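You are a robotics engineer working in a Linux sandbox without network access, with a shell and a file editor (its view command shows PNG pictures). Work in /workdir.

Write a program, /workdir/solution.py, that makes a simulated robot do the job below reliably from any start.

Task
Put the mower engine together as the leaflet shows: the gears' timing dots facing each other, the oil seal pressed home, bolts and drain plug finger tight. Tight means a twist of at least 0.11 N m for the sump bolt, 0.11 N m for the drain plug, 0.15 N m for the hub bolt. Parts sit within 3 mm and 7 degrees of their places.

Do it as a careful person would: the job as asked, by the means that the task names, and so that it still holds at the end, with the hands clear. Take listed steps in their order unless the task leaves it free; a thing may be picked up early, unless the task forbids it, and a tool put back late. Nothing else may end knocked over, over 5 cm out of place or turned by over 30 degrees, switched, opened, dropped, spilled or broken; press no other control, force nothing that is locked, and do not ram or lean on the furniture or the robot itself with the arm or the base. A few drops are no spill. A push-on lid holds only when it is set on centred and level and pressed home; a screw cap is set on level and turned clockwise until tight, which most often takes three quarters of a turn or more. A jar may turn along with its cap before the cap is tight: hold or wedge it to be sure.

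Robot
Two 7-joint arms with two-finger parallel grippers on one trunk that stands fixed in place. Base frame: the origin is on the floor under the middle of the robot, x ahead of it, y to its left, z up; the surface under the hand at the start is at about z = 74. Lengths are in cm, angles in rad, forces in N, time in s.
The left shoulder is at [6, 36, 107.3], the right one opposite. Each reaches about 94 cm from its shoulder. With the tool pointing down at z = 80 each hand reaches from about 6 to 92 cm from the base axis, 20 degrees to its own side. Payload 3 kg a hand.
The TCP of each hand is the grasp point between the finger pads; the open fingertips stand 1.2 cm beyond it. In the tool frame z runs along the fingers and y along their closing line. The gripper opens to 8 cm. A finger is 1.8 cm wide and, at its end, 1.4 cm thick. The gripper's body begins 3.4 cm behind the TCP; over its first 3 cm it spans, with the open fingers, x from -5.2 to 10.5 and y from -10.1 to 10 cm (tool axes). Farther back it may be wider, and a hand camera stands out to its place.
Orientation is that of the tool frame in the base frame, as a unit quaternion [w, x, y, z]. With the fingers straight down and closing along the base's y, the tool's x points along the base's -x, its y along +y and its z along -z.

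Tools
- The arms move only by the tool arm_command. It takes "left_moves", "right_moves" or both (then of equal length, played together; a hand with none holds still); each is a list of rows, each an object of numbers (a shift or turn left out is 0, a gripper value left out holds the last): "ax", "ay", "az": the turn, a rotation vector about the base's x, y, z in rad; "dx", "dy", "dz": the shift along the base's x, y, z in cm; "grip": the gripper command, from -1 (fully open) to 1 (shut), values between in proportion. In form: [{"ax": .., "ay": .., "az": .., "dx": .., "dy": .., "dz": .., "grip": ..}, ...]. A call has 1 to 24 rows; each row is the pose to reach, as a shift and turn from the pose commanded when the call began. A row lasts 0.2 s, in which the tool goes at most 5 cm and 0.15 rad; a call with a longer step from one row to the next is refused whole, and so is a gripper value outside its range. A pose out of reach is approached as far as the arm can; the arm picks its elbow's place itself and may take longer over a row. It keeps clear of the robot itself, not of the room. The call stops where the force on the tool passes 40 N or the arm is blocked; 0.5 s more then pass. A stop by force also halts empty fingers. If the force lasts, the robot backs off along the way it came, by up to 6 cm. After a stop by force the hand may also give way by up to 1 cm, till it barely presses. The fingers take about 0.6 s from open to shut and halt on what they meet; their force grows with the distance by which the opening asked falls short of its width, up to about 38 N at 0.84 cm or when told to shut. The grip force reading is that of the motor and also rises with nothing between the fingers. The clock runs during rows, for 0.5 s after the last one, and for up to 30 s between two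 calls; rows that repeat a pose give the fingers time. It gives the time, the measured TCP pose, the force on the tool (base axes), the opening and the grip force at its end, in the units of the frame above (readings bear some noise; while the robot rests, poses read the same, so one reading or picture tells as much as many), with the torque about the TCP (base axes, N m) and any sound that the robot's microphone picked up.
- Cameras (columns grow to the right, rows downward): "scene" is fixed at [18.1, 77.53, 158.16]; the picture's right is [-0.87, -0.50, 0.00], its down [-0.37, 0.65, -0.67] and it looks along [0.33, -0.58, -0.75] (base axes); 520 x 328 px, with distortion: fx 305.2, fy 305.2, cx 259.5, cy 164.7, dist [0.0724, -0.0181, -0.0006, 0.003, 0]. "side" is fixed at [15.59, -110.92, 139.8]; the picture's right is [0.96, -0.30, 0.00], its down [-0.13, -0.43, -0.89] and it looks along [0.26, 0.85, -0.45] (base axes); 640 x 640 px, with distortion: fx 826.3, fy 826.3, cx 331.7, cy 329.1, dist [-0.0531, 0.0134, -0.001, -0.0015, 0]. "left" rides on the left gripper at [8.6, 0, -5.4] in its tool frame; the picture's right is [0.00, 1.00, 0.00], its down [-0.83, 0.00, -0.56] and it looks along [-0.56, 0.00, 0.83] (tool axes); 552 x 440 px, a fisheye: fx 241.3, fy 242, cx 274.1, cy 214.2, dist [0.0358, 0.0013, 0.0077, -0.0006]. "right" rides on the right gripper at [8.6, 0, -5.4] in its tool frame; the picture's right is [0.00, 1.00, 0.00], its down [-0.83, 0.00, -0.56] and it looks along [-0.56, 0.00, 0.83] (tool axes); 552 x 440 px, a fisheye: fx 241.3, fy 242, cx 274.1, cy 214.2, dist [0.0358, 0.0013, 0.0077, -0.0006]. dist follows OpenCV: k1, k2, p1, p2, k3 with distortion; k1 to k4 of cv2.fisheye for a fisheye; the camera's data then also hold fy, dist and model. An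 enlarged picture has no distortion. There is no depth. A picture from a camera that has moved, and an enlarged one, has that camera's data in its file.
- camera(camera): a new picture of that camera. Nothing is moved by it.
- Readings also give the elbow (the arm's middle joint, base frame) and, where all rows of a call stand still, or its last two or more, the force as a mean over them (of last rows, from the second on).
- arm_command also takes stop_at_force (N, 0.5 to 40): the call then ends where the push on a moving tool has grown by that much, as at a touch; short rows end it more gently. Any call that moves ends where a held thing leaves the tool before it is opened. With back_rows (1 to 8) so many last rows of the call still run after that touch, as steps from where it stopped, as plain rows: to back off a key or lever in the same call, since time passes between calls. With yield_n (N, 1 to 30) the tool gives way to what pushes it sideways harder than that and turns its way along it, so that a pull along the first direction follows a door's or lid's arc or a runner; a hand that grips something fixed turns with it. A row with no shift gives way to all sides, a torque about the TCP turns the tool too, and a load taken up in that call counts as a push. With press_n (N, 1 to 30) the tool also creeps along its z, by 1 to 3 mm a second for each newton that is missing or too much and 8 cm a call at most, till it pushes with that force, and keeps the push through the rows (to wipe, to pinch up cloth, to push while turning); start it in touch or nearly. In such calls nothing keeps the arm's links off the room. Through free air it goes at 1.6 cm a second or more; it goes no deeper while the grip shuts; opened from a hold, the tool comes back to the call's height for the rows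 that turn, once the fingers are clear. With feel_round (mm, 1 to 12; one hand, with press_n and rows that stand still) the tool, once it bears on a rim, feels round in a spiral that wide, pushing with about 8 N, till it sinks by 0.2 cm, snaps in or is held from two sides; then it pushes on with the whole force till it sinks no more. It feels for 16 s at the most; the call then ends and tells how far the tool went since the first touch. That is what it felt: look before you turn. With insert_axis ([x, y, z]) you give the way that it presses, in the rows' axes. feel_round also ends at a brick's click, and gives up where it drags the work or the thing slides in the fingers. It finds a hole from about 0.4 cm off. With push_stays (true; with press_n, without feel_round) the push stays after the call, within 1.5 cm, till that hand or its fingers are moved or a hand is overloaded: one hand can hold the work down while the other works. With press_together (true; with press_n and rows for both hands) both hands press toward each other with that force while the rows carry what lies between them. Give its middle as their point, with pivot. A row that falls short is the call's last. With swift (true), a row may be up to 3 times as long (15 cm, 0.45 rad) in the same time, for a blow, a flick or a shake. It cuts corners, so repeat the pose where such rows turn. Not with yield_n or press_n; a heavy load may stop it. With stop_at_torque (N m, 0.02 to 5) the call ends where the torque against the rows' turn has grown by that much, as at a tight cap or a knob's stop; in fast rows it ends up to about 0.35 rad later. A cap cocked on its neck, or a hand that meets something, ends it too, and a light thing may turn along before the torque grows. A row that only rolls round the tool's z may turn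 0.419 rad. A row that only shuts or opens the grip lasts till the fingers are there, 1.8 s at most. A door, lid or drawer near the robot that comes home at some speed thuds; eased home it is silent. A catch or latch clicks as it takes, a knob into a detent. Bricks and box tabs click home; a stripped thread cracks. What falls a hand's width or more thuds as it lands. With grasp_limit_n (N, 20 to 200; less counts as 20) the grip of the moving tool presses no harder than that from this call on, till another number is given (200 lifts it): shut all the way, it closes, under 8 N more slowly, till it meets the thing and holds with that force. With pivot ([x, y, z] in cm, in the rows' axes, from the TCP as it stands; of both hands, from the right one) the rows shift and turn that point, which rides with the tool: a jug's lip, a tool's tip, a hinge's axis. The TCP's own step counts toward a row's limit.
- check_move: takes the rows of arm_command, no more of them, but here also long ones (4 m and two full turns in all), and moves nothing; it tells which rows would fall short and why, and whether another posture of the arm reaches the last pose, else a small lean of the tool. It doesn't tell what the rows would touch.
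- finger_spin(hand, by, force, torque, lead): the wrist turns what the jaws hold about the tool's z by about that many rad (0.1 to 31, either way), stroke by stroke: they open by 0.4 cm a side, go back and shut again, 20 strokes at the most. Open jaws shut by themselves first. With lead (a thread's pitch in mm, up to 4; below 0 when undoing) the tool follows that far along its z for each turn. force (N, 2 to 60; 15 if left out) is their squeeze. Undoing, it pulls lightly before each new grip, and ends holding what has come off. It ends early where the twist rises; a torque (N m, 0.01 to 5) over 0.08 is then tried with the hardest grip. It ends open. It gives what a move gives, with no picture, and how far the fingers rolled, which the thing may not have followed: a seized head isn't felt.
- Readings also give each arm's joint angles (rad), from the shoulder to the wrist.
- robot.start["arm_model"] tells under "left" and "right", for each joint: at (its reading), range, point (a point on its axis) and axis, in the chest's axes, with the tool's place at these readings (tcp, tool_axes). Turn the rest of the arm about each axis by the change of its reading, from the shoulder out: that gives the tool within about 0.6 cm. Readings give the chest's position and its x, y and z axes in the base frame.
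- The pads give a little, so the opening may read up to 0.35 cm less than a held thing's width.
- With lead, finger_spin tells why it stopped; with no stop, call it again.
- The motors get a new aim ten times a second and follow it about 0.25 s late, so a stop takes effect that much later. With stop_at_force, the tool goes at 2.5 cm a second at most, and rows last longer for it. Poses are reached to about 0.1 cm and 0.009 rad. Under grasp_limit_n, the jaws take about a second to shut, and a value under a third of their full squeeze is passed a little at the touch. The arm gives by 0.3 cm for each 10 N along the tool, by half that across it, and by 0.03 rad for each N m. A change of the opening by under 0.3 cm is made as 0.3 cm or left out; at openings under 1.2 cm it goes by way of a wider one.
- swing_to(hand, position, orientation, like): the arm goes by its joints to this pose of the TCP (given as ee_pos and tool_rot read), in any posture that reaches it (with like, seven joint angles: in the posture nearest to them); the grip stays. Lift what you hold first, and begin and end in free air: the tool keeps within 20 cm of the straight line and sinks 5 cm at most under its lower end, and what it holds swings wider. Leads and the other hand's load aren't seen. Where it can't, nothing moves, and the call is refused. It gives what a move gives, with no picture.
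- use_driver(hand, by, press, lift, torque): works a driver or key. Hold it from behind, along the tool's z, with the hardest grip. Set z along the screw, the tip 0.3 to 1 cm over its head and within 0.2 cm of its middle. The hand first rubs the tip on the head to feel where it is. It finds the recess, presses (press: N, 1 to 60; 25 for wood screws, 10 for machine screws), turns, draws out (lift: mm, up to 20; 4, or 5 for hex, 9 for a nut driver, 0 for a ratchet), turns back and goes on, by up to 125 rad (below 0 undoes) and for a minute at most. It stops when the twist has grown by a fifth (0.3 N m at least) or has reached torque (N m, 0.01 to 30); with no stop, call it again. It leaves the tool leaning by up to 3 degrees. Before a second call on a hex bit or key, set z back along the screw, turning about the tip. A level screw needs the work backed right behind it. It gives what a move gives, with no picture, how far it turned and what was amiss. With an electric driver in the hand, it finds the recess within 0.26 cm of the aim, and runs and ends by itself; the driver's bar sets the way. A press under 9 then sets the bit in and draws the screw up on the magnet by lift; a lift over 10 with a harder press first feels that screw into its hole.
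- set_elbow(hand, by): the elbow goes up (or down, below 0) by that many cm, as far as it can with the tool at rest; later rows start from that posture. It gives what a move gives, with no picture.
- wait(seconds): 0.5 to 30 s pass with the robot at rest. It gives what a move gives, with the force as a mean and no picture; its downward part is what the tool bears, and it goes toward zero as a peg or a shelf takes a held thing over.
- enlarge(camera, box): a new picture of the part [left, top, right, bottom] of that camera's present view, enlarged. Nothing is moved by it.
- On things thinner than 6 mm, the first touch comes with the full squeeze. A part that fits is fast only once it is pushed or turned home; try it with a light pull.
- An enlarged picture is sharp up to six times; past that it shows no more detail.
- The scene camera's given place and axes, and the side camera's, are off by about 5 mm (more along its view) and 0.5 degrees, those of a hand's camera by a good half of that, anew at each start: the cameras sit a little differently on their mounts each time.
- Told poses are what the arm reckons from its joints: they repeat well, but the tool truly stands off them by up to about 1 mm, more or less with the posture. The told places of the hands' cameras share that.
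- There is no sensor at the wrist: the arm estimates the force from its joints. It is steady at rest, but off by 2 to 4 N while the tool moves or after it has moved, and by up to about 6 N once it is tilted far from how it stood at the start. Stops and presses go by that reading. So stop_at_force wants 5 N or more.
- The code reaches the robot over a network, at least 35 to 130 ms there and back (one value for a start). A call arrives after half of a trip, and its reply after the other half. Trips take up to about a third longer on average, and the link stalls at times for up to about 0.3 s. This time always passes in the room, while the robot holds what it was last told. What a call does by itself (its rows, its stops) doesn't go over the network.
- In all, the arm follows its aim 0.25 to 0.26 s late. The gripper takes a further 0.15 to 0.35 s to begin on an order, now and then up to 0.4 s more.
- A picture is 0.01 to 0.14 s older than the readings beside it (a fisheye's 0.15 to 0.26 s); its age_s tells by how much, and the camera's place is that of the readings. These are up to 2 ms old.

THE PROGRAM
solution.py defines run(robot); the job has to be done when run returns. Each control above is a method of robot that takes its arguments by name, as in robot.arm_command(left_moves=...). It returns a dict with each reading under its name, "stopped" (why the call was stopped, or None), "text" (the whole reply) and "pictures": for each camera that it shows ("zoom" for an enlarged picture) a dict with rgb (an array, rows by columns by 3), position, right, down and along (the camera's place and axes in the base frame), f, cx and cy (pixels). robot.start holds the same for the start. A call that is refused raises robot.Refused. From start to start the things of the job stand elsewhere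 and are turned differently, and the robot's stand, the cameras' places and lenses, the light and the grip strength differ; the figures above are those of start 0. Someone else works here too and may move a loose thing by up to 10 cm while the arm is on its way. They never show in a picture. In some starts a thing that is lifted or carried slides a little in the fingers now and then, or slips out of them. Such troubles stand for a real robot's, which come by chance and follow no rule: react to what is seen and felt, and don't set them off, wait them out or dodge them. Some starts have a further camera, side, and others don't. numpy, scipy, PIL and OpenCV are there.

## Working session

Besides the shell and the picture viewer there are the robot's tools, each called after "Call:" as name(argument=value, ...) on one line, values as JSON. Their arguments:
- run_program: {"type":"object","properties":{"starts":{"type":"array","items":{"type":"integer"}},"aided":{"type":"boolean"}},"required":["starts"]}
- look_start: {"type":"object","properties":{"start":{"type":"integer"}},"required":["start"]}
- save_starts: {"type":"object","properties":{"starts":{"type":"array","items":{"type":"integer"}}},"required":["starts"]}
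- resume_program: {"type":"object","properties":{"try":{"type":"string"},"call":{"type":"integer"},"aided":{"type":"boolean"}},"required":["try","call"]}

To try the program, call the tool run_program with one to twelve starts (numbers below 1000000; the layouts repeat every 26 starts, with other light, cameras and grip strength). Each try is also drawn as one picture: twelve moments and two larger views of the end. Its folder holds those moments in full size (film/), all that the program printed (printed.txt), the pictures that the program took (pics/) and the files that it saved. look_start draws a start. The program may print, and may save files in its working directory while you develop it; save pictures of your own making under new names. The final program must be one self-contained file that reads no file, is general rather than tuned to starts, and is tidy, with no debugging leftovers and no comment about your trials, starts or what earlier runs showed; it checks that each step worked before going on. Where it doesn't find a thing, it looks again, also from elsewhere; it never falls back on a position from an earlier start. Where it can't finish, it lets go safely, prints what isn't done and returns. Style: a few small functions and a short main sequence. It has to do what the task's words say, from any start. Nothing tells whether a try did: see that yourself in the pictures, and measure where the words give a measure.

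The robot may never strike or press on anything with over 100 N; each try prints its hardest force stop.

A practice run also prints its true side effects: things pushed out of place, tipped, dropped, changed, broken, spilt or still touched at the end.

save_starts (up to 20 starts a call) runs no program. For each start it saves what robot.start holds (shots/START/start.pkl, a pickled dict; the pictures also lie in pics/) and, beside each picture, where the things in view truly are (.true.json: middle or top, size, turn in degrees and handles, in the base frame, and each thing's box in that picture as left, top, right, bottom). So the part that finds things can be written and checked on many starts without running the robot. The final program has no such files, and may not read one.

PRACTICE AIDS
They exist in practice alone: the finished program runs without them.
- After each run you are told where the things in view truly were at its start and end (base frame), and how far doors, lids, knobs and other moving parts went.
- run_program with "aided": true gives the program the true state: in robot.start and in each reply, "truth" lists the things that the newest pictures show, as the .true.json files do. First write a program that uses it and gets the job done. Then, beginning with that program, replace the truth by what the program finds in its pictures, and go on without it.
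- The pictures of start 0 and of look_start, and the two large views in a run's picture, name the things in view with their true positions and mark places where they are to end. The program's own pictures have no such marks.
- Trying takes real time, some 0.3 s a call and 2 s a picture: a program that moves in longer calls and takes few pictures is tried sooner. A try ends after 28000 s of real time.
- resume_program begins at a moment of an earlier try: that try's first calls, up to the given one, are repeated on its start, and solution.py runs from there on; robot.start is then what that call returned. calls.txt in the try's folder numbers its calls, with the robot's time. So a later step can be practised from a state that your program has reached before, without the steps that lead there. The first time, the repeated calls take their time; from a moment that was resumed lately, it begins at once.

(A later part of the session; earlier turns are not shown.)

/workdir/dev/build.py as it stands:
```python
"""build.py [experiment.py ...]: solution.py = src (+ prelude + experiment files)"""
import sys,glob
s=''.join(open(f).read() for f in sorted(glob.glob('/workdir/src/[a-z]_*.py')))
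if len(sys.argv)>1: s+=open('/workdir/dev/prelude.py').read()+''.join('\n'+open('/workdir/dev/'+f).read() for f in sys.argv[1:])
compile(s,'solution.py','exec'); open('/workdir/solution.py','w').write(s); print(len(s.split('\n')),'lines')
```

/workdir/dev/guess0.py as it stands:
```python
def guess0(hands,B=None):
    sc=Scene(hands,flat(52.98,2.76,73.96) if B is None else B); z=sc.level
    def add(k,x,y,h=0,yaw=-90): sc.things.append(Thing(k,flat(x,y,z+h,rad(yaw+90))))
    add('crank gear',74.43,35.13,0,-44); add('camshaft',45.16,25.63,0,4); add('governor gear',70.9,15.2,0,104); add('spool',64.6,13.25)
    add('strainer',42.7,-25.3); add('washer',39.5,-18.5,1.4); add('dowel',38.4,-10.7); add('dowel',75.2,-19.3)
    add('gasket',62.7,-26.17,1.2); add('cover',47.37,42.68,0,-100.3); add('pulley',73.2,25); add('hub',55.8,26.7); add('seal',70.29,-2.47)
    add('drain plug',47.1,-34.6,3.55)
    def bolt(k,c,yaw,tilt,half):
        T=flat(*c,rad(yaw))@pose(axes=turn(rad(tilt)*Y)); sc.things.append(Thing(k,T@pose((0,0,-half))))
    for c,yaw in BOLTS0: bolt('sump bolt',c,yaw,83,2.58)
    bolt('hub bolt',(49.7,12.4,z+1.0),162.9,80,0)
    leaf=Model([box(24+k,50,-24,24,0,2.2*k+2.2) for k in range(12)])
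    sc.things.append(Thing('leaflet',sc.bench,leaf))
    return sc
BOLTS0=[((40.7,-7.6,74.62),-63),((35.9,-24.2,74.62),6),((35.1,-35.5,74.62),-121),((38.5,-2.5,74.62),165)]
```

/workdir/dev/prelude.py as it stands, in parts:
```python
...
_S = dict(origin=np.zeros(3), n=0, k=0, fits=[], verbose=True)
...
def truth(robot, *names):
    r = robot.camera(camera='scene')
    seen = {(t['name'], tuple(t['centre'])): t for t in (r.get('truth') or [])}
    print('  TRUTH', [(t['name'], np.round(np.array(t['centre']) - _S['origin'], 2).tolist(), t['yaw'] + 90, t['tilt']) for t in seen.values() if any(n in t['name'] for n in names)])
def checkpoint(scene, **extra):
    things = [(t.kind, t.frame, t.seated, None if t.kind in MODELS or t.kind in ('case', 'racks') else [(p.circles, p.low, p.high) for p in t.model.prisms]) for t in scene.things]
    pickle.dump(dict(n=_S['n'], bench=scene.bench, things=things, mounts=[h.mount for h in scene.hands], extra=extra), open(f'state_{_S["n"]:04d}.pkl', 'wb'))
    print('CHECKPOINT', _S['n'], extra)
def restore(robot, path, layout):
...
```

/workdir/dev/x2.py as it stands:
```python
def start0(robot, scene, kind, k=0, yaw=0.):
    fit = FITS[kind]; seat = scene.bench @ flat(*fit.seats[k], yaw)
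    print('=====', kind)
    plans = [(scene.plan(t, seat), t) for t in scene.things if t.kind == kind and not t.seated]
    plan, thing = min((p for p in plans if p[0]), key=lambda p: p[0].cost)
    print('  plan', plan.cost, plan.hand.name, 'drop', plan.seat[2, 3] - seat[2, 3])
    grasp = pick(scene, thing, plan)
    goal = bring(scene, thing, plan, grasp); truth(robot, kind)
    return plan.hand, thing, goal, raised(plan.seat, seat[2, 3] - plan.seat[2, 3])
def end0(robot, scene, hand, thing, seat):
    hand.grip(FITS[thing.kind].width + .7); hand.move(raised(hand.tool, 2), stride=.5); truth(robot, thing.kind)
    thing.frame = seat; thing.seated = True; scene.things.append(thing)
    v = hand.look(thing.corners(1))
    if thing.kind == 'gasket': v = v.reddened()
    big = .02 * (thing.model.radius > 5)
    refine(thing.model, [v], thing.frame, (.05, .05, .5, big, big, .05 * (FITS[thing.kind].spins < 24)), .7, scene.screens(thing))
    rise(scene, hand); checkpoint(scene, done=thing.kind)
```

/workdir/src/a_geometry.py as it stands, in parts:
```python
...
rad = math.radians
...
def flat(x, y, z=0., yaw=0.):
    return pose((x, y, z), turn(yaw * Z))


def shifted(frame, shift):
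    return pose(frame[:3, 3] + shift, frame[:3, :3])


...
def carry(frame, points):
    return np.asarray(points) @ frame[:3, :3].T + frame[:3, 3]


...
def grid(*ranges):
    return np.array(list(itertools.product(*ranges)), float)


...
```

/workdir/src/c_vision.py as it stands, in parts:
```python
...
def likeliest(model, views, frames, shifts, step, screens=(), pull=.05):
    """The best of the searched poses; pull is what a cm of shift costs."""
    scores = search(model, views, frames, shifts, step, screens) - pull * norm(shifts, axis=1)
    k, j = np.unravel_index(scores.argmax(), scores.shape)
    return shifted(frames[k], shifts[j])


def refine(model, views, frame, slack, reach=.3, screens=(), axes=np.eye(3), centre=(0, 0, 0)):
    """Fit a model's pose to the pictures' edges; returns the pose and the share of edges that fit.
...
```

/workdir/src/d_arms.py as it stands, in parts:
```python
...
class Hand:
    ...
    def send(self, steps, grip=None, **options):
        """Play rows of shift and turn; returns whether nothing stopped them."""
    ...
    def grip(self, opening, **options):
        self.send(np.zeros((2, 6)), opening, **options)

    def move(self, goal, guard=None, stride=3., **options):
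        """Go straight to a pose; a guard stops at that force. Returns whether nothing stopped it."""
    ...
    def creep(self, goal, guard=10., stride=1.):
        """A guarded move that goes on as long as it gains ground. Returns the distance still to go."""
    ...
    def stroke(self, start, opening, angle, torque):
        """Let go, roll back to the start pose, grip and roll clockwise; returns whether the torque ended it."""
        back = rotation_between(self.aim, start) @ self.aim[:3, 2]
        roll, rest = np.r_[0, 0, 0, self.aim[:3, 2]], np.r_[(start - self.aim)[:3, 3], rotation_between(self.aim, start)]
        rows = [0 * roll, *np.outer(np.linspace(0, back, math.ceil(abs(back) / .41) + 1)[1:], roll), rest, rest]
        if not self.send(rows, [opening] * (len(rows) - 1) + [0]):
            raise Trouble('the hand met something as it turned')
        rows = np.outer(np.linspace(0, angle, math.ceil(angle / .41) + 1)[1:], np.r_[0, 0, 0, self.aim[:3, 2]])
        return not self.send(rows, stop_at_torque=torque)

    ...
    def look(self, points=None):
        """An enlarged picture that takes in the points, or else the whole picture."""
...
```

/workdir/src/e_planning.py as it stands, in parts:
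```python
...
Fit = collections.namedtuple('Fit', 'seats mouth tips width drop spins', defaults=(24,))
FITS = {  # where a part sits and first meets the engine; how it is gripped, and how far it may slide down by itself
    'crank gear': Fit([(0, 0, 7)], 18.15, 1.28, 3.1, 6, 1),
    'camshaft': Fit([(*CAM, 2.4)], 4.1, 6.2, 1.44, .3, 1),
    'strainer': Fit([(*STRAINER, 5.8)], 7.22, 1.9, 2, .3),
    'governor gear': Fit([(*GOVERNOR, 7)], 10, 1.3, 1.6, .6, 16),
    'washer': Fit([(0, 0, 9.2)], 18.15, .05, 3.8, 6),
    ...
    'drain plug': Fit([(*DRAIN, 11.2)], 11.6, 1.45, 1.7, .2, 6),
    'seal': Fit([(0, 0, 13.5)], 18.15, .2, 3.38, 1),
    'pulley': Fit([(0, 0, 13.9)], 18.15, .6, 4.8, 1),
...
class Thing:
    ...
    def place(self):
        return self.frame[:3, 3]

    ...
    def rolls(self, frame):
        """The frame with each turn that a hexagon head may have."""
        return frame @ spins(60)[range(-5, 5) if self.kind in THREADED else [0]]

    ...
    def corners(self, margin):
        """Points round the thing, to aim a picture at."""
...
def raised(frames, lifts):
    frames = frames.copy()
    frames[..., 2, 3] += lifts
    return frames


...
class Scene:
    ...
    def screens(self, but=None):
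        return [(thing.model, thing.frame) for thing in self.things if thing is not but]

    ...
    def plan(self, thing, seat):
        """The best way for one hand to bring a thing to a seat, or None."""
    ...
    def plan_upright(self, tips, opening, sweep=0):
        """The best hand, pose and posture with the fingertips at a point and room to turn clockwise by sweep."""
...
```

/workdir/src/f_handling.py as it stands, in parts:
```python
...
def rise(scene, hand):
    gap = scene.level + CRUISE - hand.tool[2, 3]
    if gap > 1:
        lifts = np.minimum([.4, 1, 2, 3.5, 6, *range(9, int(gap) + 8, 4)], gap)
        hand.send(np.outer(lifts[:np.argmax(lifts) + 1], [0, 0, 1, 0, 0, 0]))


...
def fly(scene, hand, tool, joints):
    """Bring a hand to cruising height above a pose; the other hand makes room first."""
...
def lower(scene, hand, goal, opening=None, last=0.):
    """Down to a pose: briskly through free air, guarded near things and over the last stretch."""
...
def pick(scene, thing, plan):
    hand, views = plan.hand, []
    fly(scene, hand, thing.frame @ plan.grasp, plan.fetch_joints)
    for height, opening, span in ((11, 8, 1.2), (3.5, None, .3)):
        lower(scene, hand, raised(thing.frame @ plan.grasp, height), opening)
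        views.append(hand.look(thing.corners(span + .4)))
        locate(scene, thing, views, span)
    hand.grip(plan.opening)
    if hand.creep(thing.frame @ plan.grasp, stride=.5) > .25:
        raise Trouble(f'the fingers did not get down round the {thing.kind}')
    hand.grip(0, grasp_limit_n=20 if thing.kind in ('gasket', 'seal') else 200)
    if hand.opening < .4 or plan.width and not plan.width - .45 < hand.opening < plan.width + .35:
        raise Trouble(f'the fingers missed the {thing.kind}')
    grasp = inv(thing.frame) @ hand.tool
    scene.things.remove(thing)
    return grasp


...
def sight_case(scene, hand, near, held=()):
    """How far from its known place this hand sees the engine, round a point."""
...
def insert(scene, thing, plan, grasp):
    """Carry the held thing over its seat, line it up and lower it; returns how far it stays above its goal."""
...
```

```bash
cd /workdir
python3 - <<'E'
p='src/d_arms.py'; s=open(p).read()
s=s.replace("if not self.send(rows, [opening] * (len(rows) - 1) + [0]):","if not self.send(rows, [opening] * (len(rows) - 1) + [0], grasp_limit_n=200):")
open(p,'w').write(s)
E
cat > dev/x6.py <<'E'
def screw0(robot, scene, thing, count, angle=120, pitch=.125, torque=.25):
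    fit = FITS[thing.kind]
    hand, tool, joints = scene.plan_upright(thing.place + fit.tips * Z, fit.width + 1.1, rad(angle - 10))
    fly(scene, hand, tool, joints); lower(scene, hand, raised(tool, 2.5), fit.width + 1.2)
    tool = shifted(tool, sight_case(scene, hand, thing.place + 3 * Z))
    hand.creep(tool, stride=.5); truth(robot, thing.kind); stops = 0
    for k in range(count):
        stop = hand.stroke(raised(tool, -min(k * pitch * angle / 360, .72)), fit.width + 1., rad(angle), torque)
        if stop or k % 6 == 0: truth(robot, thing.kind)
        stops += stop
        if stops > 3: break
    hand.grip(fit.width + 1.2); hand.move(raised(hand.tool, 2.5)); see0(scene, hand, thing, .9); rise(scene, hand); checkpoint(scene)
def see0(scene, hand, thing, span=.5):
    v = [hand.look(thing.corners(1.5))]
    T = likeliest(thing.model, v, thing.rolls(thing.frame), grid(*[np.linspace(-.1, .1, 3)] * 2, np.linspace(-span, span, 13)), .1, scene.screens(thing))
    thing.frame[2, 3] = refine(thing.model, v, T, (.05, .05, .2, 0, 0, .1), .15, scene.screens(thing))[0][2, 3]
def put0(robot, scene, kind):
    print('=====', kind)
    thing = next(t for t in scene.things if t.kind == kind and not t.seated)
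    seat = scene.bench @ flat(*FITS[kind].seats[0]); plan = scene.plan(thing, seat); hand = plan.hand
    print('plan', plan.cost, hand.name, plan.width, plan.seat[2, 3] - seat[2, 3])
    grasp = pick(scene, thing, plan)
    print('left', insert(scene, thing, plan, grasp)); truth(robot, kind)
    hand.grip(FITS[kind].width + .9); truth(robot, kind); hand.move(raised(hand.tool, 2.5), stride=.5)
    thing.frame = seat; thing.seated = True; scene.things.append(thing)
    see0(scene, hand, thing, .8); rise(scene, hand); checkpoint(scene)
    return thing
def seal0(robot, scene, seal):
    hand, tool, joints = scene.plan_upright(carry(scene.bench, (0, 0, 14.8)), 2.9)
    fly(scene, hand, tool, joints); lower(scene, hand, raised(tool, 4.5), 4)
    tool = shifted(tool, sight_case(scene, hand, seal.place))
    hand.grip(2.65); hand.creep(raised(tool, -1.3), 10, .25); truth(robot, 'seal')
    for f in (15, 30):
        hand.send(np.zeros((10, 6)), press_n=f); truth(robot, 'seal')
    hand.send(np.zeros((5, 6)), press_n=2); hand.move(raised(hand.tool, 5), stride=.7); hand.grip(6); truth(robot, 'seal')
    see0(scene, hand, seal, .8); rise(scene, hand); checkpoint(scene)
def run(robot):
    robot, scene, _ = restore(robot, '/workdir/runs/022_start0/state_0375.pkl', 0); _S['n'] = 451
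    try:
        a, c = sorted((t for t in scene.things if t.kind == 'sump bolt' and t.seated), key=lambda t: t.place[0])
        a.frame[2, 3] -= .72
        screw0(robot, scene, c, 24, 100)
        plug = put0(robot, scene, 'drain plug')
        screw0(robot, scene, plug, 40, 80, .15)
        seal = put0(robot, scene, 'seal')
        seal0(robot, scene, seal)
        put0(robot, scene, 'pulley'); put0(robot, scene, 'hub')
    except (Trouble, robot.Refused) as e:
        print('TROUBLE', e)
E
python3 dev/build.py guess0.py x2.py x5.py x6.py; tail -2 runs/025*/calls.txt
```

```text
1296 lines
449 741.3 s arm_command
450 741.3 s enlarge
```

Call:
resume_program(try="025_start0", call=450, aided=true)

```text
start 0: the program ran to its end; ended at 1072 s after 180 calls; force stops 0; side effects: en seal is still touched; picture: runs/026_start0/film.png
truly, at the start (base frame, cm): crank gear middle [74.5, 35.2, 75.1], turned -44.0 degrees; camshaft middle [45.2, 25.7, 78.0], turned 4.0 degrees; governor gear middle [70.9, 15.2, 75.1], turned 104.0 degrees; governor spool middle [64.6, 13.3, 74.7], turned 79.0 degrees; oil strainer middle [42.7, -25.3, 75.5], turned -86.0 degrees; thrust washer middle [39.5, -18.5, 75.5], turned -90.0 degrees; dowel pin middle [75.2, -19.3, 75.2], turned -74.0 degrees; dowel pin middle [38.4, -10.7, 75.2], turned 82.0 degrees; sump gasket middle [61.1, -23.8, 75.3], turned -90.0 degrees; sump cover middle [46.2, 45.4, 76.6], turned -100.0 degrees; drive pulley middle [73.2, 25.0, 74.9], turned 44.0 degrees; drive hub middle [55.9, 26.7, 75.6], turned -152.0 degrees; oil seal middle [70.3, -2.4, 74.4], turned -92.0 degrees; sump bolt middle [35.9, -24.2, 74.6], turned -108.0 degrees; sump bolt middle [35.1, -35.5, 74.6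], turned -31.0 degrees; sump bolt middle [40.7, -7.6, 74.7], turned 27.0 degrees
truly, at the end (base frame, cm): dowel pin middle [51.1, -3.5, 82.0], turned -12.0 degrees; sump gasket middle [51.3, 5.2, 82.1], turned -90.0 degrees; sump cover middle [51.4, 5.2, 84.8], turned -90.0 degrees; drive pulley middle [73.2, 25.0, 74.9], turned 44.0 degrees; drive hub middle [55.9, 26.7, 75.6], turned -152.0 degrees; oil seal middle [70.3, -2.5, 74.5], turned -92.0 degrees; sump bolt middle [45.0, -2.1, 83.6], turned -153.0 degrees; sump bolt middle [57.3, -2.0, 83.6], turned -144.0 degrees; sump bolt middle [40.7, -7.6, 74.7], turned 27.0 degrees; sump bolt middle [38.6, -2.5, 74.6], turned -85.0 degrees; drain plug middle [50.0, 8.6, 85.8], turned 19.0 degrees; leaflet middle [89.2, 3.4, 87.3], turned -93.0 degrees; pinion gear middle [40.5, 67.5, 74.7], turned -90.0 degrees; bronze washer middle [40.5, 75.0, 75.5], turned -90.0 degrees; pinion cap middle [49.5, 63.5, 74.4], turned -90.0 degrees
01, -0.16] o1.73 g38.3
   616 t1048 arm_c r 4x[0.0, 0.0, 0.0, 0.0, -0.0, -1.4] {'stop_at_torque': 0.25} -> [-2.88, 5.81, 13.09] side -44 tilt 0.1 F[0.6, 0.4, 0.7] M[-0.01, 0.25, 0.18] o1.63 g37.7 stopped in row 3 (right hand): the torque grew by the amount asked; the commanded pose is now the measured one
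  TRUTH [('drain plug', [-2.99, 5.85, 11.72], 109.0, 0)]
   618 t1049 arm_c r 2x[0.0, 0.0, 0.0, 0.0, 0.0, 0.0] g2.9  -> [-2.89, 5.81, 13.09] side -44 tilt 0.1 F[0.7, 0.6, 0.2] M[0.02, 0.34, -0.12] o2.93 g0.1
   619 t1050 arm_c r 3x[-0.01, 0.0, 2.5, 0.0, -0.0, -0.01]  -> [-2.89, 5.79, 15.6] side -45 tilt 0.1 F[0.5, 0.8, 0.7] M[0.04, 0.12, -0.17] o2.93 g0.1
  fit_0620_010_drainplug share 0.83 at [-3.023  5.84  10.385] yaw -10.8 axis [0. 0. 1.] moved [-0.043  0.05  -0.02 ] turned [ 0.     0.    -4.826]
   621 t1053 arm_c r 9x[0.0, 0.0, 18.4, 0.0, 0.0, 0.0]  -> [-2.9, 5.76, 34.0] side -45 tilt 0.1 F[0.1, 1.1, 0.8] M[-0.02, 0.1, -0.03] o2.93 g0.0
CHECKPOINT 621 {}
===== seal
plan 3.5618618348795703 right 3.38 0.28147467929414915
   622 t1058 swing r   -> [17.32, -5.16, 33.98] side 165 tilt 15.2 F[0.6, 1.2, -0.6] M[-0.03, 0.11, 0.04] o2.93 g0.0 dq 0.08 q [0.443, 0.894, -0.037, 0.654, 0.201, 1.798, 0.707]
   623 t1060 arm_c r 8x[0.0, 0.0, -21.41, 0.0, 0.0, 0.0] g8.0  -> [17.34, -5.23, 12.56] side 165 tilt 15.1 F[-0.4, 0.5, 0.0] M[-0.03, 0.05, -0.2] o7.97 g0.0
  fit_0624_011_seal share 0.80 at [17.283 -5.215 -0.015] yaw 0.0 axis [0. 0. 1.] moved [-0.016  0.008 -0.015] turned [0. 0. 0.]
   625 t1062 arm_c r 3x[-0.02, 0.01, -1.59, 0.0, 0.0, 0.0]  -> [17.32, -5.23, 11.01] side 165 tilt 15.1 F[1.3, 0.7, 1.5] M[-0.01, 0.35, -0.02] o7.97 g0.0
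   626 t1065 arm_c r 8x[0.0, 0.0, -5.92, 0.0, 0.0, 0.0] {'stop_at_force': 10.0} -> [17.28, -5.23, 5.08] side 165 tilt 15.1 F[-0.1, 0.6, 0.1] M[0.03, -0.02, 0.07] o7.97 g0.1
  fit_0627_012_seal share 0.77 at [17.3   -5.222 -0.101] yaw 0.0 axis [0. 0. 1.] moved [ 0.047 -0.007 -0.086] turned [0. 0. 0.]
   628 t1067 arm_c r 2x[0.0, 0.0, 0.0, 0.0, 0.0, 0.0] g4.3  -> [17.28, -5.23, 5.08] side 165 tilt 15.1 F[0.0, 0.6, 0.1] M[0.03, -0.02, 0.07] o4.27 g0.0
   629 t1069 arm_c r 10x[0.02, -0.01, -3.59, 0.0, 0.0, 0.0] {'stop_at_force': 10.0} -> [17.3, -5.26, 1.48] side 165 tilt 15.1 F[0.1, 0.5, 0.0] M[-0.04, -0.02, -0.05] o4.27 g0.0
   630 t1072 arm_c r 2x[0.0, 0.0, 0.0, 0.0, 0.0, 0.0] g0.0 {'grasp_limit_n': 20} -> [17.32, -5.23, 1.55] side 165 tilt 15.1 F[-0.4, 0.5, 2.6] M[-0.11, 0.07, -0.09] o1.61 g17.7
TROUBLE the fingers missed the seal
```

```bash
cd /workdir && grep -E 'stop_at_torque|TRUTH|====|fit_|plan|left |CHECK' runs/026*/printed.txt | sed -E "s/\('sump bolt', \[-[^)]*\),? ?//g; s/arm_c . .x.*-> //; s/stopped in row (.).*/STOP \1/; s/ moved.*//" | cut -c1-130
```

```text
  fit_0458_001_cover share 0.70 at [-0.012  0.003  8.257] yaw -0.0 axis [ 0. -0.  1.]
  TRUTH [('sump bolt', [4.31, -4.75, 10.22], -40.0, 0), ]
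   462 t761 [4.3, -4.72, 13.53] side 70 tilt 0.2 F[-1.6, 4.4, -1.2] M[-0.1, -0.15, 0.02] o1.18 g37.4
  TRUTH [('sump bolt', [4.31, -4.75, 10.22], 220.0, 0), ]
   465 t766 [4.29, -4.75, 13.51] side 69 tilt 0.2 F[1.5, 2.0, -0.2] M[0.08, -0.14, 0.08] o1.32 g38.0
   467 t770 [4.28, -4.75, 13.5] side 69 tilt 0.0 F[1.9, 2.3, -1.6] M[-0.11, -0.23, 0.03] o1.32 g37.7
   469 t775 [4.3, -4.74, 13.46] side 70 tilt 0.1 F[2.8, 1.3, 0.4] M[0.08, 0.02, 0.0] o1.18 g37.6
   471 t780 [4.3, -4.72, 13.42] side 70 tilt 0.2 F[0.9, 2.0, 1.0] M[0.06, -0.05, 0.01] o1.32 g38.1
   473 t785 [4.29, -4.76, 13.42] side 70 tilt 0.1 F[1.4, 1.5, -1.0] M[0.02, 0.06, -0.02] o1.32 g37.8
   475 t790 [4.29, -4.74, 13.4] side 70 tilt 0.2 F[3.4, 1.1, -1.5] M[0.04, 0.0, -0.06] o1.18 g37.8
  TRUTH [('sump bolt', [4.31, -4.75, 10.02], -22.0, 0), ]
   478 t795 [4.3, -4.74, 13.28] side 70 tilt 0.3 F[2.7, 5.2, -1.0] M[-0.03, -0.03, -0.03] o1.32 g38.1
   480 t800 [4.34, -4.7, 13.28] side 70 tilt 0.2 F[-1.8, 4.0, -2.4] M[0.04, -0.21, -0.14] o1.32 g38.3
   482 t805 [4.32, -4.71, 13.25] side 70 tilt 0.2 F[-1.0, 7.4, -1.9] M[-0.31, -0.03, -0.06] o1.18 g38.5
   484 t810 [4.32, -4.72, 13.22] side 70 tilt 0.2 F[-0.7, 2.9, -1.3] M[0.25, -0.1, 0.03] o1.32 g38.2
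   486 t815 [4.31, -4.75, 13.2] side 69 tilt 0.1 F[0.8, 3.2, -2.4] M[-0.1, -0.31, -0.06] o1.32 g37.8
   488 t820 [4.31, -4.75, 13.17] side 70 tilt 0.1 F[1.2, -0.5, -2.2] M[0.19, -0.16, -0.02] o1.18 g37.7
  TRUTH [('sump bolt', [4.31, -4.75, 9.82], 99.0, 0), ]
   491 t825 [4.33, -4.72, 13.17] side 70 tilt 0.3 F[-0.3, 4.2, -3.1] M[0.04, -0.14, -0.05] o1.32 g38.4
   493 t830 [4.32, -4.74, 13.13] side 70 tilt 0.1 F[0.8, -0.2, -2.9] M[0.11, -0.09, -0.02] o1.32 g38.1
   495 t835 [4.33, -4.7, 13.08] side 70 tilt 0.3 F[0.0, 6.3, -0.7] M[-0.1, -0.11, -0.19] o1.18 g38.3
   497 t840 [4.31, -4.79, 13.09] side 70 tilt 0.3 F[1.4, 1.4, -0.9] M[0.02, -0.19, 0.05] o1.27 g37.9
   499 t846 [4.33, -4.75, 13.01] side 70 tilt 0.0 F[3.5, 2.7, -0.6] M[-0.18, 0.01, -0.08] o1.32 g38.4
   501 t851 [4.33, -4.7, 12.96] side 70 tilt 0.3 F[-0.6, 1.2, -1.7] M[0.2, -0.05, -0.03] o1.18 g38.3
  TRUTH [('sump bolt', [4.31, -4.75, 9.52], 219.0, 0), ]
   504 t856 [4.31, -4.7, 12.94] side 70 tilt 0.2 F[0.3, 6.1, 0.1] M[0.15, -0.16, 0.01] o1.32 g38.0
   506 t862 [4.33, -4.7, 12.93] side 70 tilt 0.3 F[0.1, 3.2, -2.5] M[0.12, -0.01, -0.05] o1.32 g38.0
   508 t866 [4.33, -4.8, 12.91] side 97 tilt 0.3 F[0.9, -0.4, -0.6] M[-0.01, -0.1, -0.09] o1.18 g38.3 STOP 5
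  TRUTH [('sump bolt', [4.31, -4.75, 9.52], -54.0, 0), ]
   511 t871 [4.25, -4.74, 12.83] side 153 tilt 0.1 F[-1.2, -0.7, -2.1] M[0.23, -0.08, 0.26] o1.2 g37.7 STOP 3
  TRUTH [('sump bolt', [4.31, -4.75, 9.52], -54.0, 0), ]
   514 t874 [4.31, -4.77, 12.82] side 153 tilt 0.2 F[-2.4, 1.4, -1.6] M[-0.06, -0.17, 0.14] o1.2 g38.3 STOP 3
  TRUTH [('sump bolt', [4.31, -4.75, 9.52], -54.0, 0), ]
  fit_0518_002_sumpbolt share 0.92 at [ 4.274 -4.861  6.991] yaw 6.2 axis [0. 0. 1.]
CHECKPOINT 519 {}
===== drain plug
plan 2.4599268136075003 right 1.7 0.0
  fit_0523_003_drainplug share 0.77 at [ -5.991 -37.282   3.526] yaw -0.8 axis [0. 0. 1.]
  fit_0526_004_drainplug share 0.83 at [ -5.99  -37.283   3.522] yaw -0.6 axis [0. 0. 1.]
  fit_0538_005_drainplug share 0.89 at [-3.041  5.831 12.324] yaw 122.4 axis [0.001 0.005 1.   ]
  fit_0538_006_drainplug share 0.87 at [-3.045  5.835 12.329] yaw 122.6 axis [ 0.003 -0.     1.   ]
  fit_0540_007_cover share 0.75 at [0.075 0.026 8.142] yaw -0.0 axis [ 0. -0.  1.]
left 0.11526062588822925
  TRUTH [('drain plug', [-2.99, 5.85, 12.42], 137.0, 0)]
  TRUTH [('drain plug', [-2.99, 5.85, 12.42], 137.0, 0)]
  fit_0547_008_drainplug share 0.85 at [-3.011  5.853 11.155] yaw 16.7 axis [0. 0. 1.]
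CHECKPOINT 548 {}
  fit_0553_009_cover share 0.70 at [0.074 0.063 8.118] yaw -0.0 axis [ 0. -0.  1.]
  TRUTH [('drain plug', [-2.99, 5.85, 12.42], 137.0, 0)]
   557 t931 [-2.97, 5.81, 13.81] side -110 tilt 0.1 F[-3.3, -2.1, 2.1] M[-0.17, 0.15, -0.04] o1.78 g38.4
  TRUTH [('drain plug', [-2.99, 5.85, 12.42], 55.0, 0)]
   560 t936 [-2.98, 5.77, 13.73] side -110 tilt 0.2 F[-3.1, -1.3, 0.3] M[0.04, 0.18, 0.0] o1.61 g38.0
   562 t940 [-2.99, 5.78, 13.76] side -111 tilt 0.2 F[-2.2, -2.8, 3.1] M[0.16, 0.15, -0.19] o1.8 g38.3
   564 t945 [-2.95, 5.84, 13.64] side -110 tilt 0.2 F[-1.7, -0.5, 0.6] M[-0.13, 0.31, -0.18] o1.8 g38.2
   566 t950 [-2.93, 5.87, 13.71] side -110 tilt 0.2 F[-0.9, -2.7, 2.2] M[-0.09, 0.29, -0.02] o1.61 g38.1
   568 t955 [-2.98, 5.81, 13.64] side -110 tilt 0.3 F[-3.1, -3.2, 2.3] M[0.11, 0.14, -0.13] o1.8 g38.2
   570 t959 [-2.99, 5.76, 13.61] side -110 tilt 0.1 F[-0.5, -2.1, 1.3] M[-0.06, 0.34, 0.03] o1.8 g38.1
  TRUTH [('drain plug', [-2.99, 5.85, 12.22], -60.0, 0)]
   573 t963 [-2.94, 5.8, 13.64] side -41 tilt 0.2 F[1.4, -0.2, 1.3] M[-0.05, 0.21, -0.1] o1.61 g38.0 STOP 2
  TRUTH [('drain plug', [-2.99, 5.85, 12.22], -71.0, 0)]
   576 t967 [-2.97, 5.79, 13.49] side -111 tilt 0.0 F[-1.8, -1.8, 3.9] M[-0.03, 0.31, -0.11] o1.61 g38.8
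   578 t972 [-2.96, 5.86, 13.49] side -110 tilt 0.1 F[0.7, 0.8, 1.0] M[-0.21, 0.24, -0.07] o1.73 g38.0
   580 t976 [-2.95, 5.9, 13.48] side -110 tilt 0.2 F[1.3, -0.4, 2.0] M[-0.1, 0.08, 0.06] o1.63 g37.9
   582 t981 [-3.0, 5.78, 13.38] side -110 tilt 0.1 F[-1.2, -5.3, 3.3] M[-0.05, 0.0, -0.1] o1.82 g38.4
   584 t986 [-2.96, 5.82, 13.37] side -111 tilt 0.2 F[-1.2, -2.4, 0.8] M[0.01, 0.07, -0.08] o1.61 g38.2
  TRUTH [('drain plug', [-2.99, 5.85, 12.02], -82.0, 0)]
   587 t990 [-2.96, 5.77, 13.37] side -111 tilt 0.0 F[-0.7, -2.3, 0.7] M[-0.02, 0.33, -0.08] o1.8 g38.2
   589 t995 [-2.96, 5.79, 13.32] side -110 tilt 0.1 F[-1.1, -3.1, 1.4] M[0.04, 0.22, -0.05] o1.8 g38.5
   591 t1000 [-2.98, 5.81, 13.3] side -111 tilt 0.3 F[-2.3, -1.5, 0.6] M[-0.06, 0.27, -0.06] o1.61 g37.8
   593 t1005 [-2.96, 5.84, 13.29] side -110 tilt 0.2 F[-0.6, -1.1, 1.6] M[-0.19, 0.28, -0.08] o1.8 g37.9
   595 t1010 [-2.96, 5.78, 13.25] side -111 tilt 0.1 F[-0.8, -2.1, 2.3] M[-0.1, 0.15, -0.17] o1.8 g37.7
   597 t1014 [-2.96, 5.81, 13.22] side -111 tilt 0.1 F[-1.3, -1.0, 2.5] M[0.0, 0.22, -0.18] o1.61 g38.2
  TRUTH [('drain plug', [-2.99, 5.85, 11.82], 159.0, 0)]
   600 t1019 [-2.97, 5.77, 13.21] side -110 tilt 0.3 F[-0.6, -4.8, 2.8] M[-0.05, 0.25, -0.13] o1.8 g38.4
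   602 t1023 [-2.98, 5.79, 13.18] side -111 tilt 0.2 F[-1.5, -3.0, 1.3] M[0.18, 0.3, -0.21] o1.8 g38.1
   604 t1028 [-2.99, 5.78, 13.1] side -111 tilt 0.2 F[-2.9, -2.4, 1.7] M[-0.03, 0.22, -0.06] o1.61 g37.7
   606 t1032 [-2.96, 5.8, 13.05] side -110 tilt 0.1 F[-1.1, -2.0, 1.8] M[-0.12, 0.15, -0.17] o1.8 g38.3
   608 t1037 [-2.97, 5.8, 13.0] side -110 tilt 0.3 F[-1.2, -0.4, 0.1] M[-0.13, 0.11, 0.19] o1.8 g38.3
   610 t1041 [-2.94, 5.87, 13.11] side -39 tilt 0.2 F[-2.2, 1.9, 0.6] M[0.09, 0.07, -0.06] o1.61 g37.5 STOP 2
  TRUTH [('drain plug', [-2.99, 5.85, 11.72], 111.0, 0)]
   613 t1044 [-2.92, 5.84, 13.13] side -44 tilt 0.4 F[0.7, 0.6, 2.0] M[-0.01, 0.12, 0.19] o1.63 g38.3 STOP 3
  TRUTH [('drain plug', [-2.99, 5.85, 11.72], 109.0, 0)]
   616 t1048 [-2.88, 5.81, 13.09] side -44 tilt 0.1 F[0.6, 0.4, 0.7] M[-0.01, 0.25, 0.18] o1.63 g37.7 STOP 3
  TRUTH [('drain plug', [-2.99, 5.85, 11.72], 109.0, 0)]
  fit_0620_010_drainplug share 0.83 at [-3.023  5.84  10.385] yaw -10.8 axis [0. 0. 1.]
CHECKPOINT 621 {}
===== seal
plan 3.5618618348795703 right 3.38 0.28147467929414915
  fit_0624_011_seal share 0.80 at [17.283 -5.215 -0.015] yaw 0.0 axis [0. 0. 1.]
  fit_0627_012_seal share 0.77 at [17.3   -5.222 -0.101] yaw 0.0 axis [0. 0. 1.]
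```

```bash
cd /workdir
python3 - <<'E'
p='src/f_handling.py'; s=open(p).read()
s=s.replace('''    hand.grip(0, grasp_limit_n=20 if thing.kind in ('gasket', 'seal') else 200)''','''    hand.grip(plan.width - .25 if thing.kind == 'seal' else 0, grasp_limit_n=20 if thing.kind == 'gasket' else 200)''')
open(p,'w').write(s)
p='src/e_planning.py'; s=open(p).read()
s=s.replace("Fit([(0, 0, 13.5)], 18.15, .2, 3.38, 1)","Fit([(0, 0, 14.1)], 18.15, .1, 3.38, 1)")
open(p,'w').write(s)
p='dev/x6.py'; s=open(p).read()
s=s[:s.index('def run(')]+'''def run(robot):
    robot, scene, _ = restore(robot, '/workdir/runs/026_start0/state_0621.pkl', 0)
    try:
        seal = put0(robot, scene, 'seal')
        seal0(robot, scene, seal)
        put0(robot, scene, 'pulley'); put0(robot, scene, 'hub')
    except (Trouble, robot.Refused) as e:
        print('TROUBLE', e)
'''
open(p,'w').write(s)
E
python3 dev/build.py guess0.py x2.py x5.py x6.py; grep -E '^62[0-2] ' runs/026*/calls.txt
```

```text
1291 lines
620 1050.3 s enlarge
621 1052.9 s arm_command
622 1058.1 s swing_to
```

Call:
resume_program(try="026_start0", call=621, aided=true)

```text
start 0: the program ran to its end; ended at 1078 s after 16 calls; force stops 5, the hardest at 61 N; side effects: none; picture: runs/027_start0/film.png
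truly, at the start (base frame, cm): crank gear middle [74.5, 35.2, 75.1], turned -44.0 degrees; camshaft middle [45.2, 25.7, 78.0], turned 4.0 degrees; governor gear middle [70.9, 15.2, 75.1], turned 104.0 degrees; governor spool middle [64.6, 13.3, 74.7], turned 79.0 degrees; oil strainer middle [42.7, -25.3, 75.5], turned -86.0 degrees; thrust washer middle [39.5, -18.5, 75.5], turned -90.0 degrees; dowel pin middle [75.2, -19.3, 75.2], turned -74.0 degrees; dowel pin middle [38.4, -10.7, 75.2], turned 82.0 degrees; sump gasket middle [61.1, -23.8, 75.3], turned -90.0 degrees; sump cover middle [46.2, 45.4, 76.6], turned -100.0 degrees; drive pulley middle [73.2, 25.0, 74.9], turned 44.0 degrees; drive hub middle [55.9, 26.7, 75.6], turned -152.0 degrees; oil seal middle [70.3, -2.4, 74.4], turned -92.0 degrees; sump bolt middle [35.9, -24.2, 74.6], turned -108.0 degrees; sump bolt middle [35.1, -35.5, 74.6], turned -31.0 degrees; sump bolt middle [40.7, -7.6, 74.7], turned 27.0 degrees
truly, at the end (base frame, cm): dowel pin middle [51.1, -3.5, 82.0], turned -12.0 degrees; sump gasket middle [51.3, 5.2, 82.1], turned -90.0 degrees; sump cover middle [51.4, 5.2, 84.8], turned -90.0 degrees; drive pulley middle [73.2, 25.0, 74.9], turned 44.0 degrees; drive hub middle [55.9, 26.7, 75.6], turned -152.0 degrees; oil seal middle [70.3, -2.4, 74.4], turned -92.0 degrees; sump bolt middle [45.0, -2.1, 83.6], turned -153.0 degrees; sump bolt middle [57.3, -2.0, 83.6], turned -144.0 degrees; sump bolt middle [40.7, -7.6, 74.7], turned 27.0 degrees; sump bolt middle [38.6, -2.5, 74.6], turned -85.0 degrees; drain plug middle [50.0, 8.6, 85.9], turned -56.0 degrees; hub bolt middle [48.1, 12.9, 75.5], turned 19.0 degrees; leaflet middle [89.2, 3.4, 87.3], turned -93.0 degrees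; pinion gear middle [40.5, 67.5, 74.7], turned -90.0 degrees; bronze washer middle [40.5, 75.0, 75.5], turned -90.0 degrees; pinion cap middle [49.5, 63.5, 74.4], turned -90.0 degrees
, 12.51] side 165 tilt 14.9 F[1.2, -0.1, 0.9] M[0.03, 0.32, -0.12] o7.97 g0.0
  fit_0625_001_seal share 0.76 at [17.266 -5.202 -0.053] yaw 0.0 axis [0. 0. 1.] moved [-0.032  0.02  -0.053] turned [0. 0. 0.]
   626 t1061 arm_c r 3x[-0.03, 0.02, -1.49, 0.0, 0.0, 0.0]  -> [17.31, -5.21, 11.0] side 165 tilt 14.9 F[1.1, 0.8, 0.9] M[0.03, 0.12, -0.06] o7.97 g0.1
   627 t1065 arm_c r 9x[0.0, 0.0, -6.06, 0.0, 0.0, 0.0] {'stop_at_force': 10.0} -> [17.27, -5.23, 4.95] side 165 tilt 14.9 F[-0.7, 0.3, 0.1] M[-0.03, 0.01, -0.04] o7.97 g0.0
  fit_0628_002_seal share 0.78 at [17.277 -5.206 -0.105] yaw 0.0 axis [0. 0. 1.] moved [ 0.011 -0.003 -0.052] turned [0. 0. 0.]
   629 t1066 arm_c r 2x[0.0, 0.0, 0.0, 0.0, 0.0, 0.0] g4.3  -> [17.27, -5.23, 4.95] side 165 tilt 14.9 F[-0.6, 0.3, 0.1] M[-0.02, 0.02, -0.04] o4.27 g0.1
   630 t1069 arm_c r 10x[0.01, -0.0, -3.55, 0.0, 0.0, 0.0] {'stop_at_force': 10.0} -> [17.32, -5.2, 1.37] side 165 tilt 14.9 F[0.1, 0.0, 1.0] M[-0.02, 0.05, -0.04] o4.27 g0.1
   631 t1070 arm_c r 2x[0.0, 0.0, 0.0, 0.0, 0.0, 0.0] g3.1 {'grasp_limit_n': 200} -> [17.32, -5.2, 1.38] side 165 tilt 14.9 F[0.1, 0.3, 0.8] M[-0.04, 0.04, -0.03] o2.95 g2.2
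   632 t1073 arm_c r 12x[0.0, 0.0, 9.53, 0.0, 0.0, 0.0]  -> [17.32, -5.22, 10.95] side 165 tilt 14.9 F[0.8, 1.4, -0.4] M[-0.13, 0.23, -0.03] o3.24 g0.0
   633 t1074 swing r   -> [12.6, -2.02, 14.4] side -175 tilt 13.9 F[0.2, 0.3, -0.8] M[-0.01, 0.27, 0.0] o3.24 g0.0 dq 0.03 q [0.489, 0.817, 0.054, 1.29, 0.066, 1.257, 0.412]
   634 t1075 swing r   -> [6.69, -0.2, 21.42] side -155 tilt 14.2 F[-0.2, 1.2, -0.2] M[-0.05, 0.11, -0.05] o3.24 g0.0 dq 0.02 q [0.595, 0.607, 0.023, 1.456, 0.028, 1.325, 0.164]
   635 t1077 swing r   -> [0.02, -0.0, 21.44] side -135 tilt 14.7 F[1.5, 0.7, 1.0] M[-0.01, 0.31, -0.1] o3.24 g0.0 dq 0.03 q [0.668, 0.449, 0.031, 1.71, -0.038, 1.239, -0.073]
   636 t1078 arm_c r 4x[0.0, 0.0, -1.02, 0.0, 0.0, 0.0] {'stop_at_force': 10.0} -> [0.01, 0.05, 20.44] side -135 tilt 14.8 F[1.1, -0.2, 1.1] M[0.16, 0.05, 0.01] o3.24 g0.1
  fit_0637_003_seal share 0.26 at [ 0.001 -0.024 18.955] yaw 60.0 axis [ 0.001 -0.005  1.   ] moved [ 0.012 -0.042  0.   ] turned [0. 0. 0.]
  fit_0637_004_seal share 0.31 at [-0.037 -0.057 18.95 ] yaw 60.0 axis [0.025 0.018 1.   ] moved [-0.026 -0.075 -0.005] turned [-1.354  1.407  0.005]
  fit_0637_005_seal share 0.28 at [ 0.138  0.204 19.091] yaw 60.0 axis [-0.035 -0.049  0.998] moved [-0.036  0.002 -0.016] turned [-0.546  1.014  0.004]
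TROUBLE the seal is not seen in the hand
```

```bash
cd /workdir && grep -c 'passed its limit' runs/027*/printed.txt; sed -i "s/plan.width - .25 if thing.kind == 'seal'/plan.width - .55 if thing.kind == 'seal'/" src/f_handling.py && python3 dev/build.py guess0.py x2.py x5.py x6.py
```

```text
0
1291 lines
```

Call:
resume_program(try="026_start0", call=621, aided=true)

```text
start 0: the program ran to its end; ended at 1070 s after 10 calls; force stops 0; side effects: en seal is still touched; picture: runs/028_start0/film.png
truly, at the start (base frame, cm): crank gear middle [74.5, 35.2, 75.1], turned -44.0 degrees; camshaft middle [45.2, 25.7, 78.0], turned 4.0 degrees; governor gear middle [70.9, 15.2, 75.1], turned 104.0 degrees; governor spool middle [64.6, 13.3, 74.7], turned 79.0 degrees; oil strainer middle [42.7, -25.3, 75.5], turned -86.0 degrees; thrust washer middle [39.5, -18.5, 75.5], turned -90.0 degrees; dowel pin middle [75.2, -19.3, 75.2], turned -74.0 degrees; dowel pin middle [38.4, -10.7, 75.2], turned 82.0 degrees; sump gasket middle [61.1, -23.8, 75.3], turned -90.0 degrees; sump cover middle [46.2, 45.4, 76.6], turned -100.0 degrees; drive pulley middle [73.2, 25.0, 74.9], turned 44.0 degrees; drive hub middle [55.9, 26.7, 75.6], turned -152.0 degrees; oil seal middle [70.3, -2.4, 74.4], turned -92.0 degrees; sump bolt middle [35.9, -24.2, 74.6], turned -108.0 degrees; sump bolt middle [35.1, -35.5, 74.6], turned -31.0 degrees; sump bolt middle [40.7, -7.6, 74.7], turned 27.0 degrees
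truly, at the end (base frame, cm): sump gasket middle [51.3, 5.2, 82.1], turned -90.0 degrees; sump cover middle [51.4, 5.2, 84.8], turned -90.0 degrees; drive pulley middle [73.2, 25.0, 74.9], turned 44.0 degrees; drive hub middle [55.9, 26.7, 75.6], turned -152.0 degrees; oil seal middle [70.3, -2.4, 74.5], turned -92.0 degrees; sump bolt middle [45.0, -2.1, 83.6], turned -153.0 degrees; sump bolt middle [57.3, -2.0, 83.6], turned -144.0 degrees; sump bolt middle [40.7, -7.6, 74.7], turned 27.0 degrees; sump bolt middle [38.6, -2.5, 74.6], turned -85.0 degrees; drain plug middle [50.0, 8.6, 85.9], turned -56.0 degrees; hub bolt middle [48.1, 12.9, 75.5], turned 19.0 degrees; leaflet middle [89.2, 3.4, 87.3], turned -93.0 degrees; pinion gear middle [40.5, 67.5, 74.7], turned -90.0 degrees; bronze washer middle [40.5, 75.0, 75.5], turned -90.0 degrees; pinion cap middle [49.5, 63.5, 74.4], turned -90.0 degrees
   622 t1054 wait r  {'seconds': 0.5} -> [-2.83, 6.02, 33.68] side -128 tilt 0.3 F[1.3, 0.4, 1.3] M[0.07, 0.27, -0.15] o2.88 g0.0
===== seal
plan 3.229411897619532 right 3.38 0.0
   623 t1058 swing r   -> [17.34, -5.22, 34.03] side 165 tilt 14.8 F[1.0, -0.4, 0.0] M[0.12, 0.25, -0.18] o2.88 g0.1 dq 0.02 q [0.422, 0.885, 0.019, 0.668, 0.154, 1.787, 0.719]
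   624 t1060 arm_c r 8x[0.0, 0.0, -21.51, 0.0, 0.0, 0.0] g8.0  -> [17.3, -5.25, 12.45] side 165 tilt 15.0 F[0.7, 0.6, 0.6] M[0.04, 0.15, -0.09] o7.97 g0.0
  fit_0625_001_seal share 0.79 at [17.267 -5.18  -0.043] yaw 0.0 axis [0. 0. 1.] moved [-0.032  0.042 -0.043] turned [0. 0. 0.]
   626 t1061 arm_c r 3x[-0.03, 0.04, -1.49, 0.0, 0.0, 0.0]  -> [17.31, -5.23, 10.99] side 165 tilt 15.0 F[1.6, 1.0, 0.5] M[0.11, 0.17, 0.09] o7.97 g0.1
   627 t1064 arm_c r 9x[0.0, 0.0, -6.05, 0.0, 0.0, 0.0] {'stop_at_force': 10.0} -> [17.25, -5.21, 4.94] side 165 tilt 15.0 F[-0.1, 0.2, 0.3] M[0.03, 0.08, -0.21] o7.97 g0.0
  fit_0628_002_seal share 0.76 at [17.281 -5.195 -0.107] yaw 0.0 axis [0. 0. 1.] moved [ 0.014 -0.015 -0.064] turned [0. 0. 0.]
   629 t1066 arm_c r 2x[0.0, 0.0, 0.0, 0.0, 0.0, 0.0] g4.3  -> [17.25, -5.21, 4.94] side 165 tilt 15.0 F[-0.3, 0.1, -0.1] M[0.04, 0.07, -0.2] o4.27 g0.1
   630 t1069 arm_c r 10x[0.01, -0.01, -3.56, 0.0, 0.0, 0.0] {'stop_at_force': 10.0} -> [17.28, -5.2, 1.4] side 165 tilt 15.0 F[-0.6, 0.8, 1.2] M[-0.09, 0.01, 0.1] o4.27 g0.1
   631 t1070 arm_c r 2x[0.0, 0.0, 0.0, 0.0, 0.0, 0.0] g2.8 {'grasp_limit_n': 200} -> [17.29, -5.2, 1.38] side 165 tilt 15.0 F[-0.4, 0.5, 1.5] M[-0.04, 0.01, 0.05] o2.66 g2.9
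TROUBLE the fingers missed the seal
```

```bash
cd /workdir && python3 - <<'E'
p='src/f_handling.py'; s=open(p).read()
s=s.replace('''    hand.grip(plan.width - .55 if thing.kind == 'seal' else 0, grasp_limit_n=20 if thing.kind == 'gasket' else 200)
    if hand.opening < .4 or plan.width and not plan.width - .45 < hand.opening < plan.width + .35:''','''    soft = thing.kind == 'seal'
    hand.grip(plan.width - .55 if soft else 0, grasp_limit_n=20 if thing.kind == 'gasket' else 200)
    if hand.opening < .4 or plan.width and not plan.width - .45 - soft < hand.opening < plan.width + .35:''')
open(p,'w').write(s)
E
python3 dev/build.py guess0.py x2.py x5.py x6.py
```

```text
1292 lines
```

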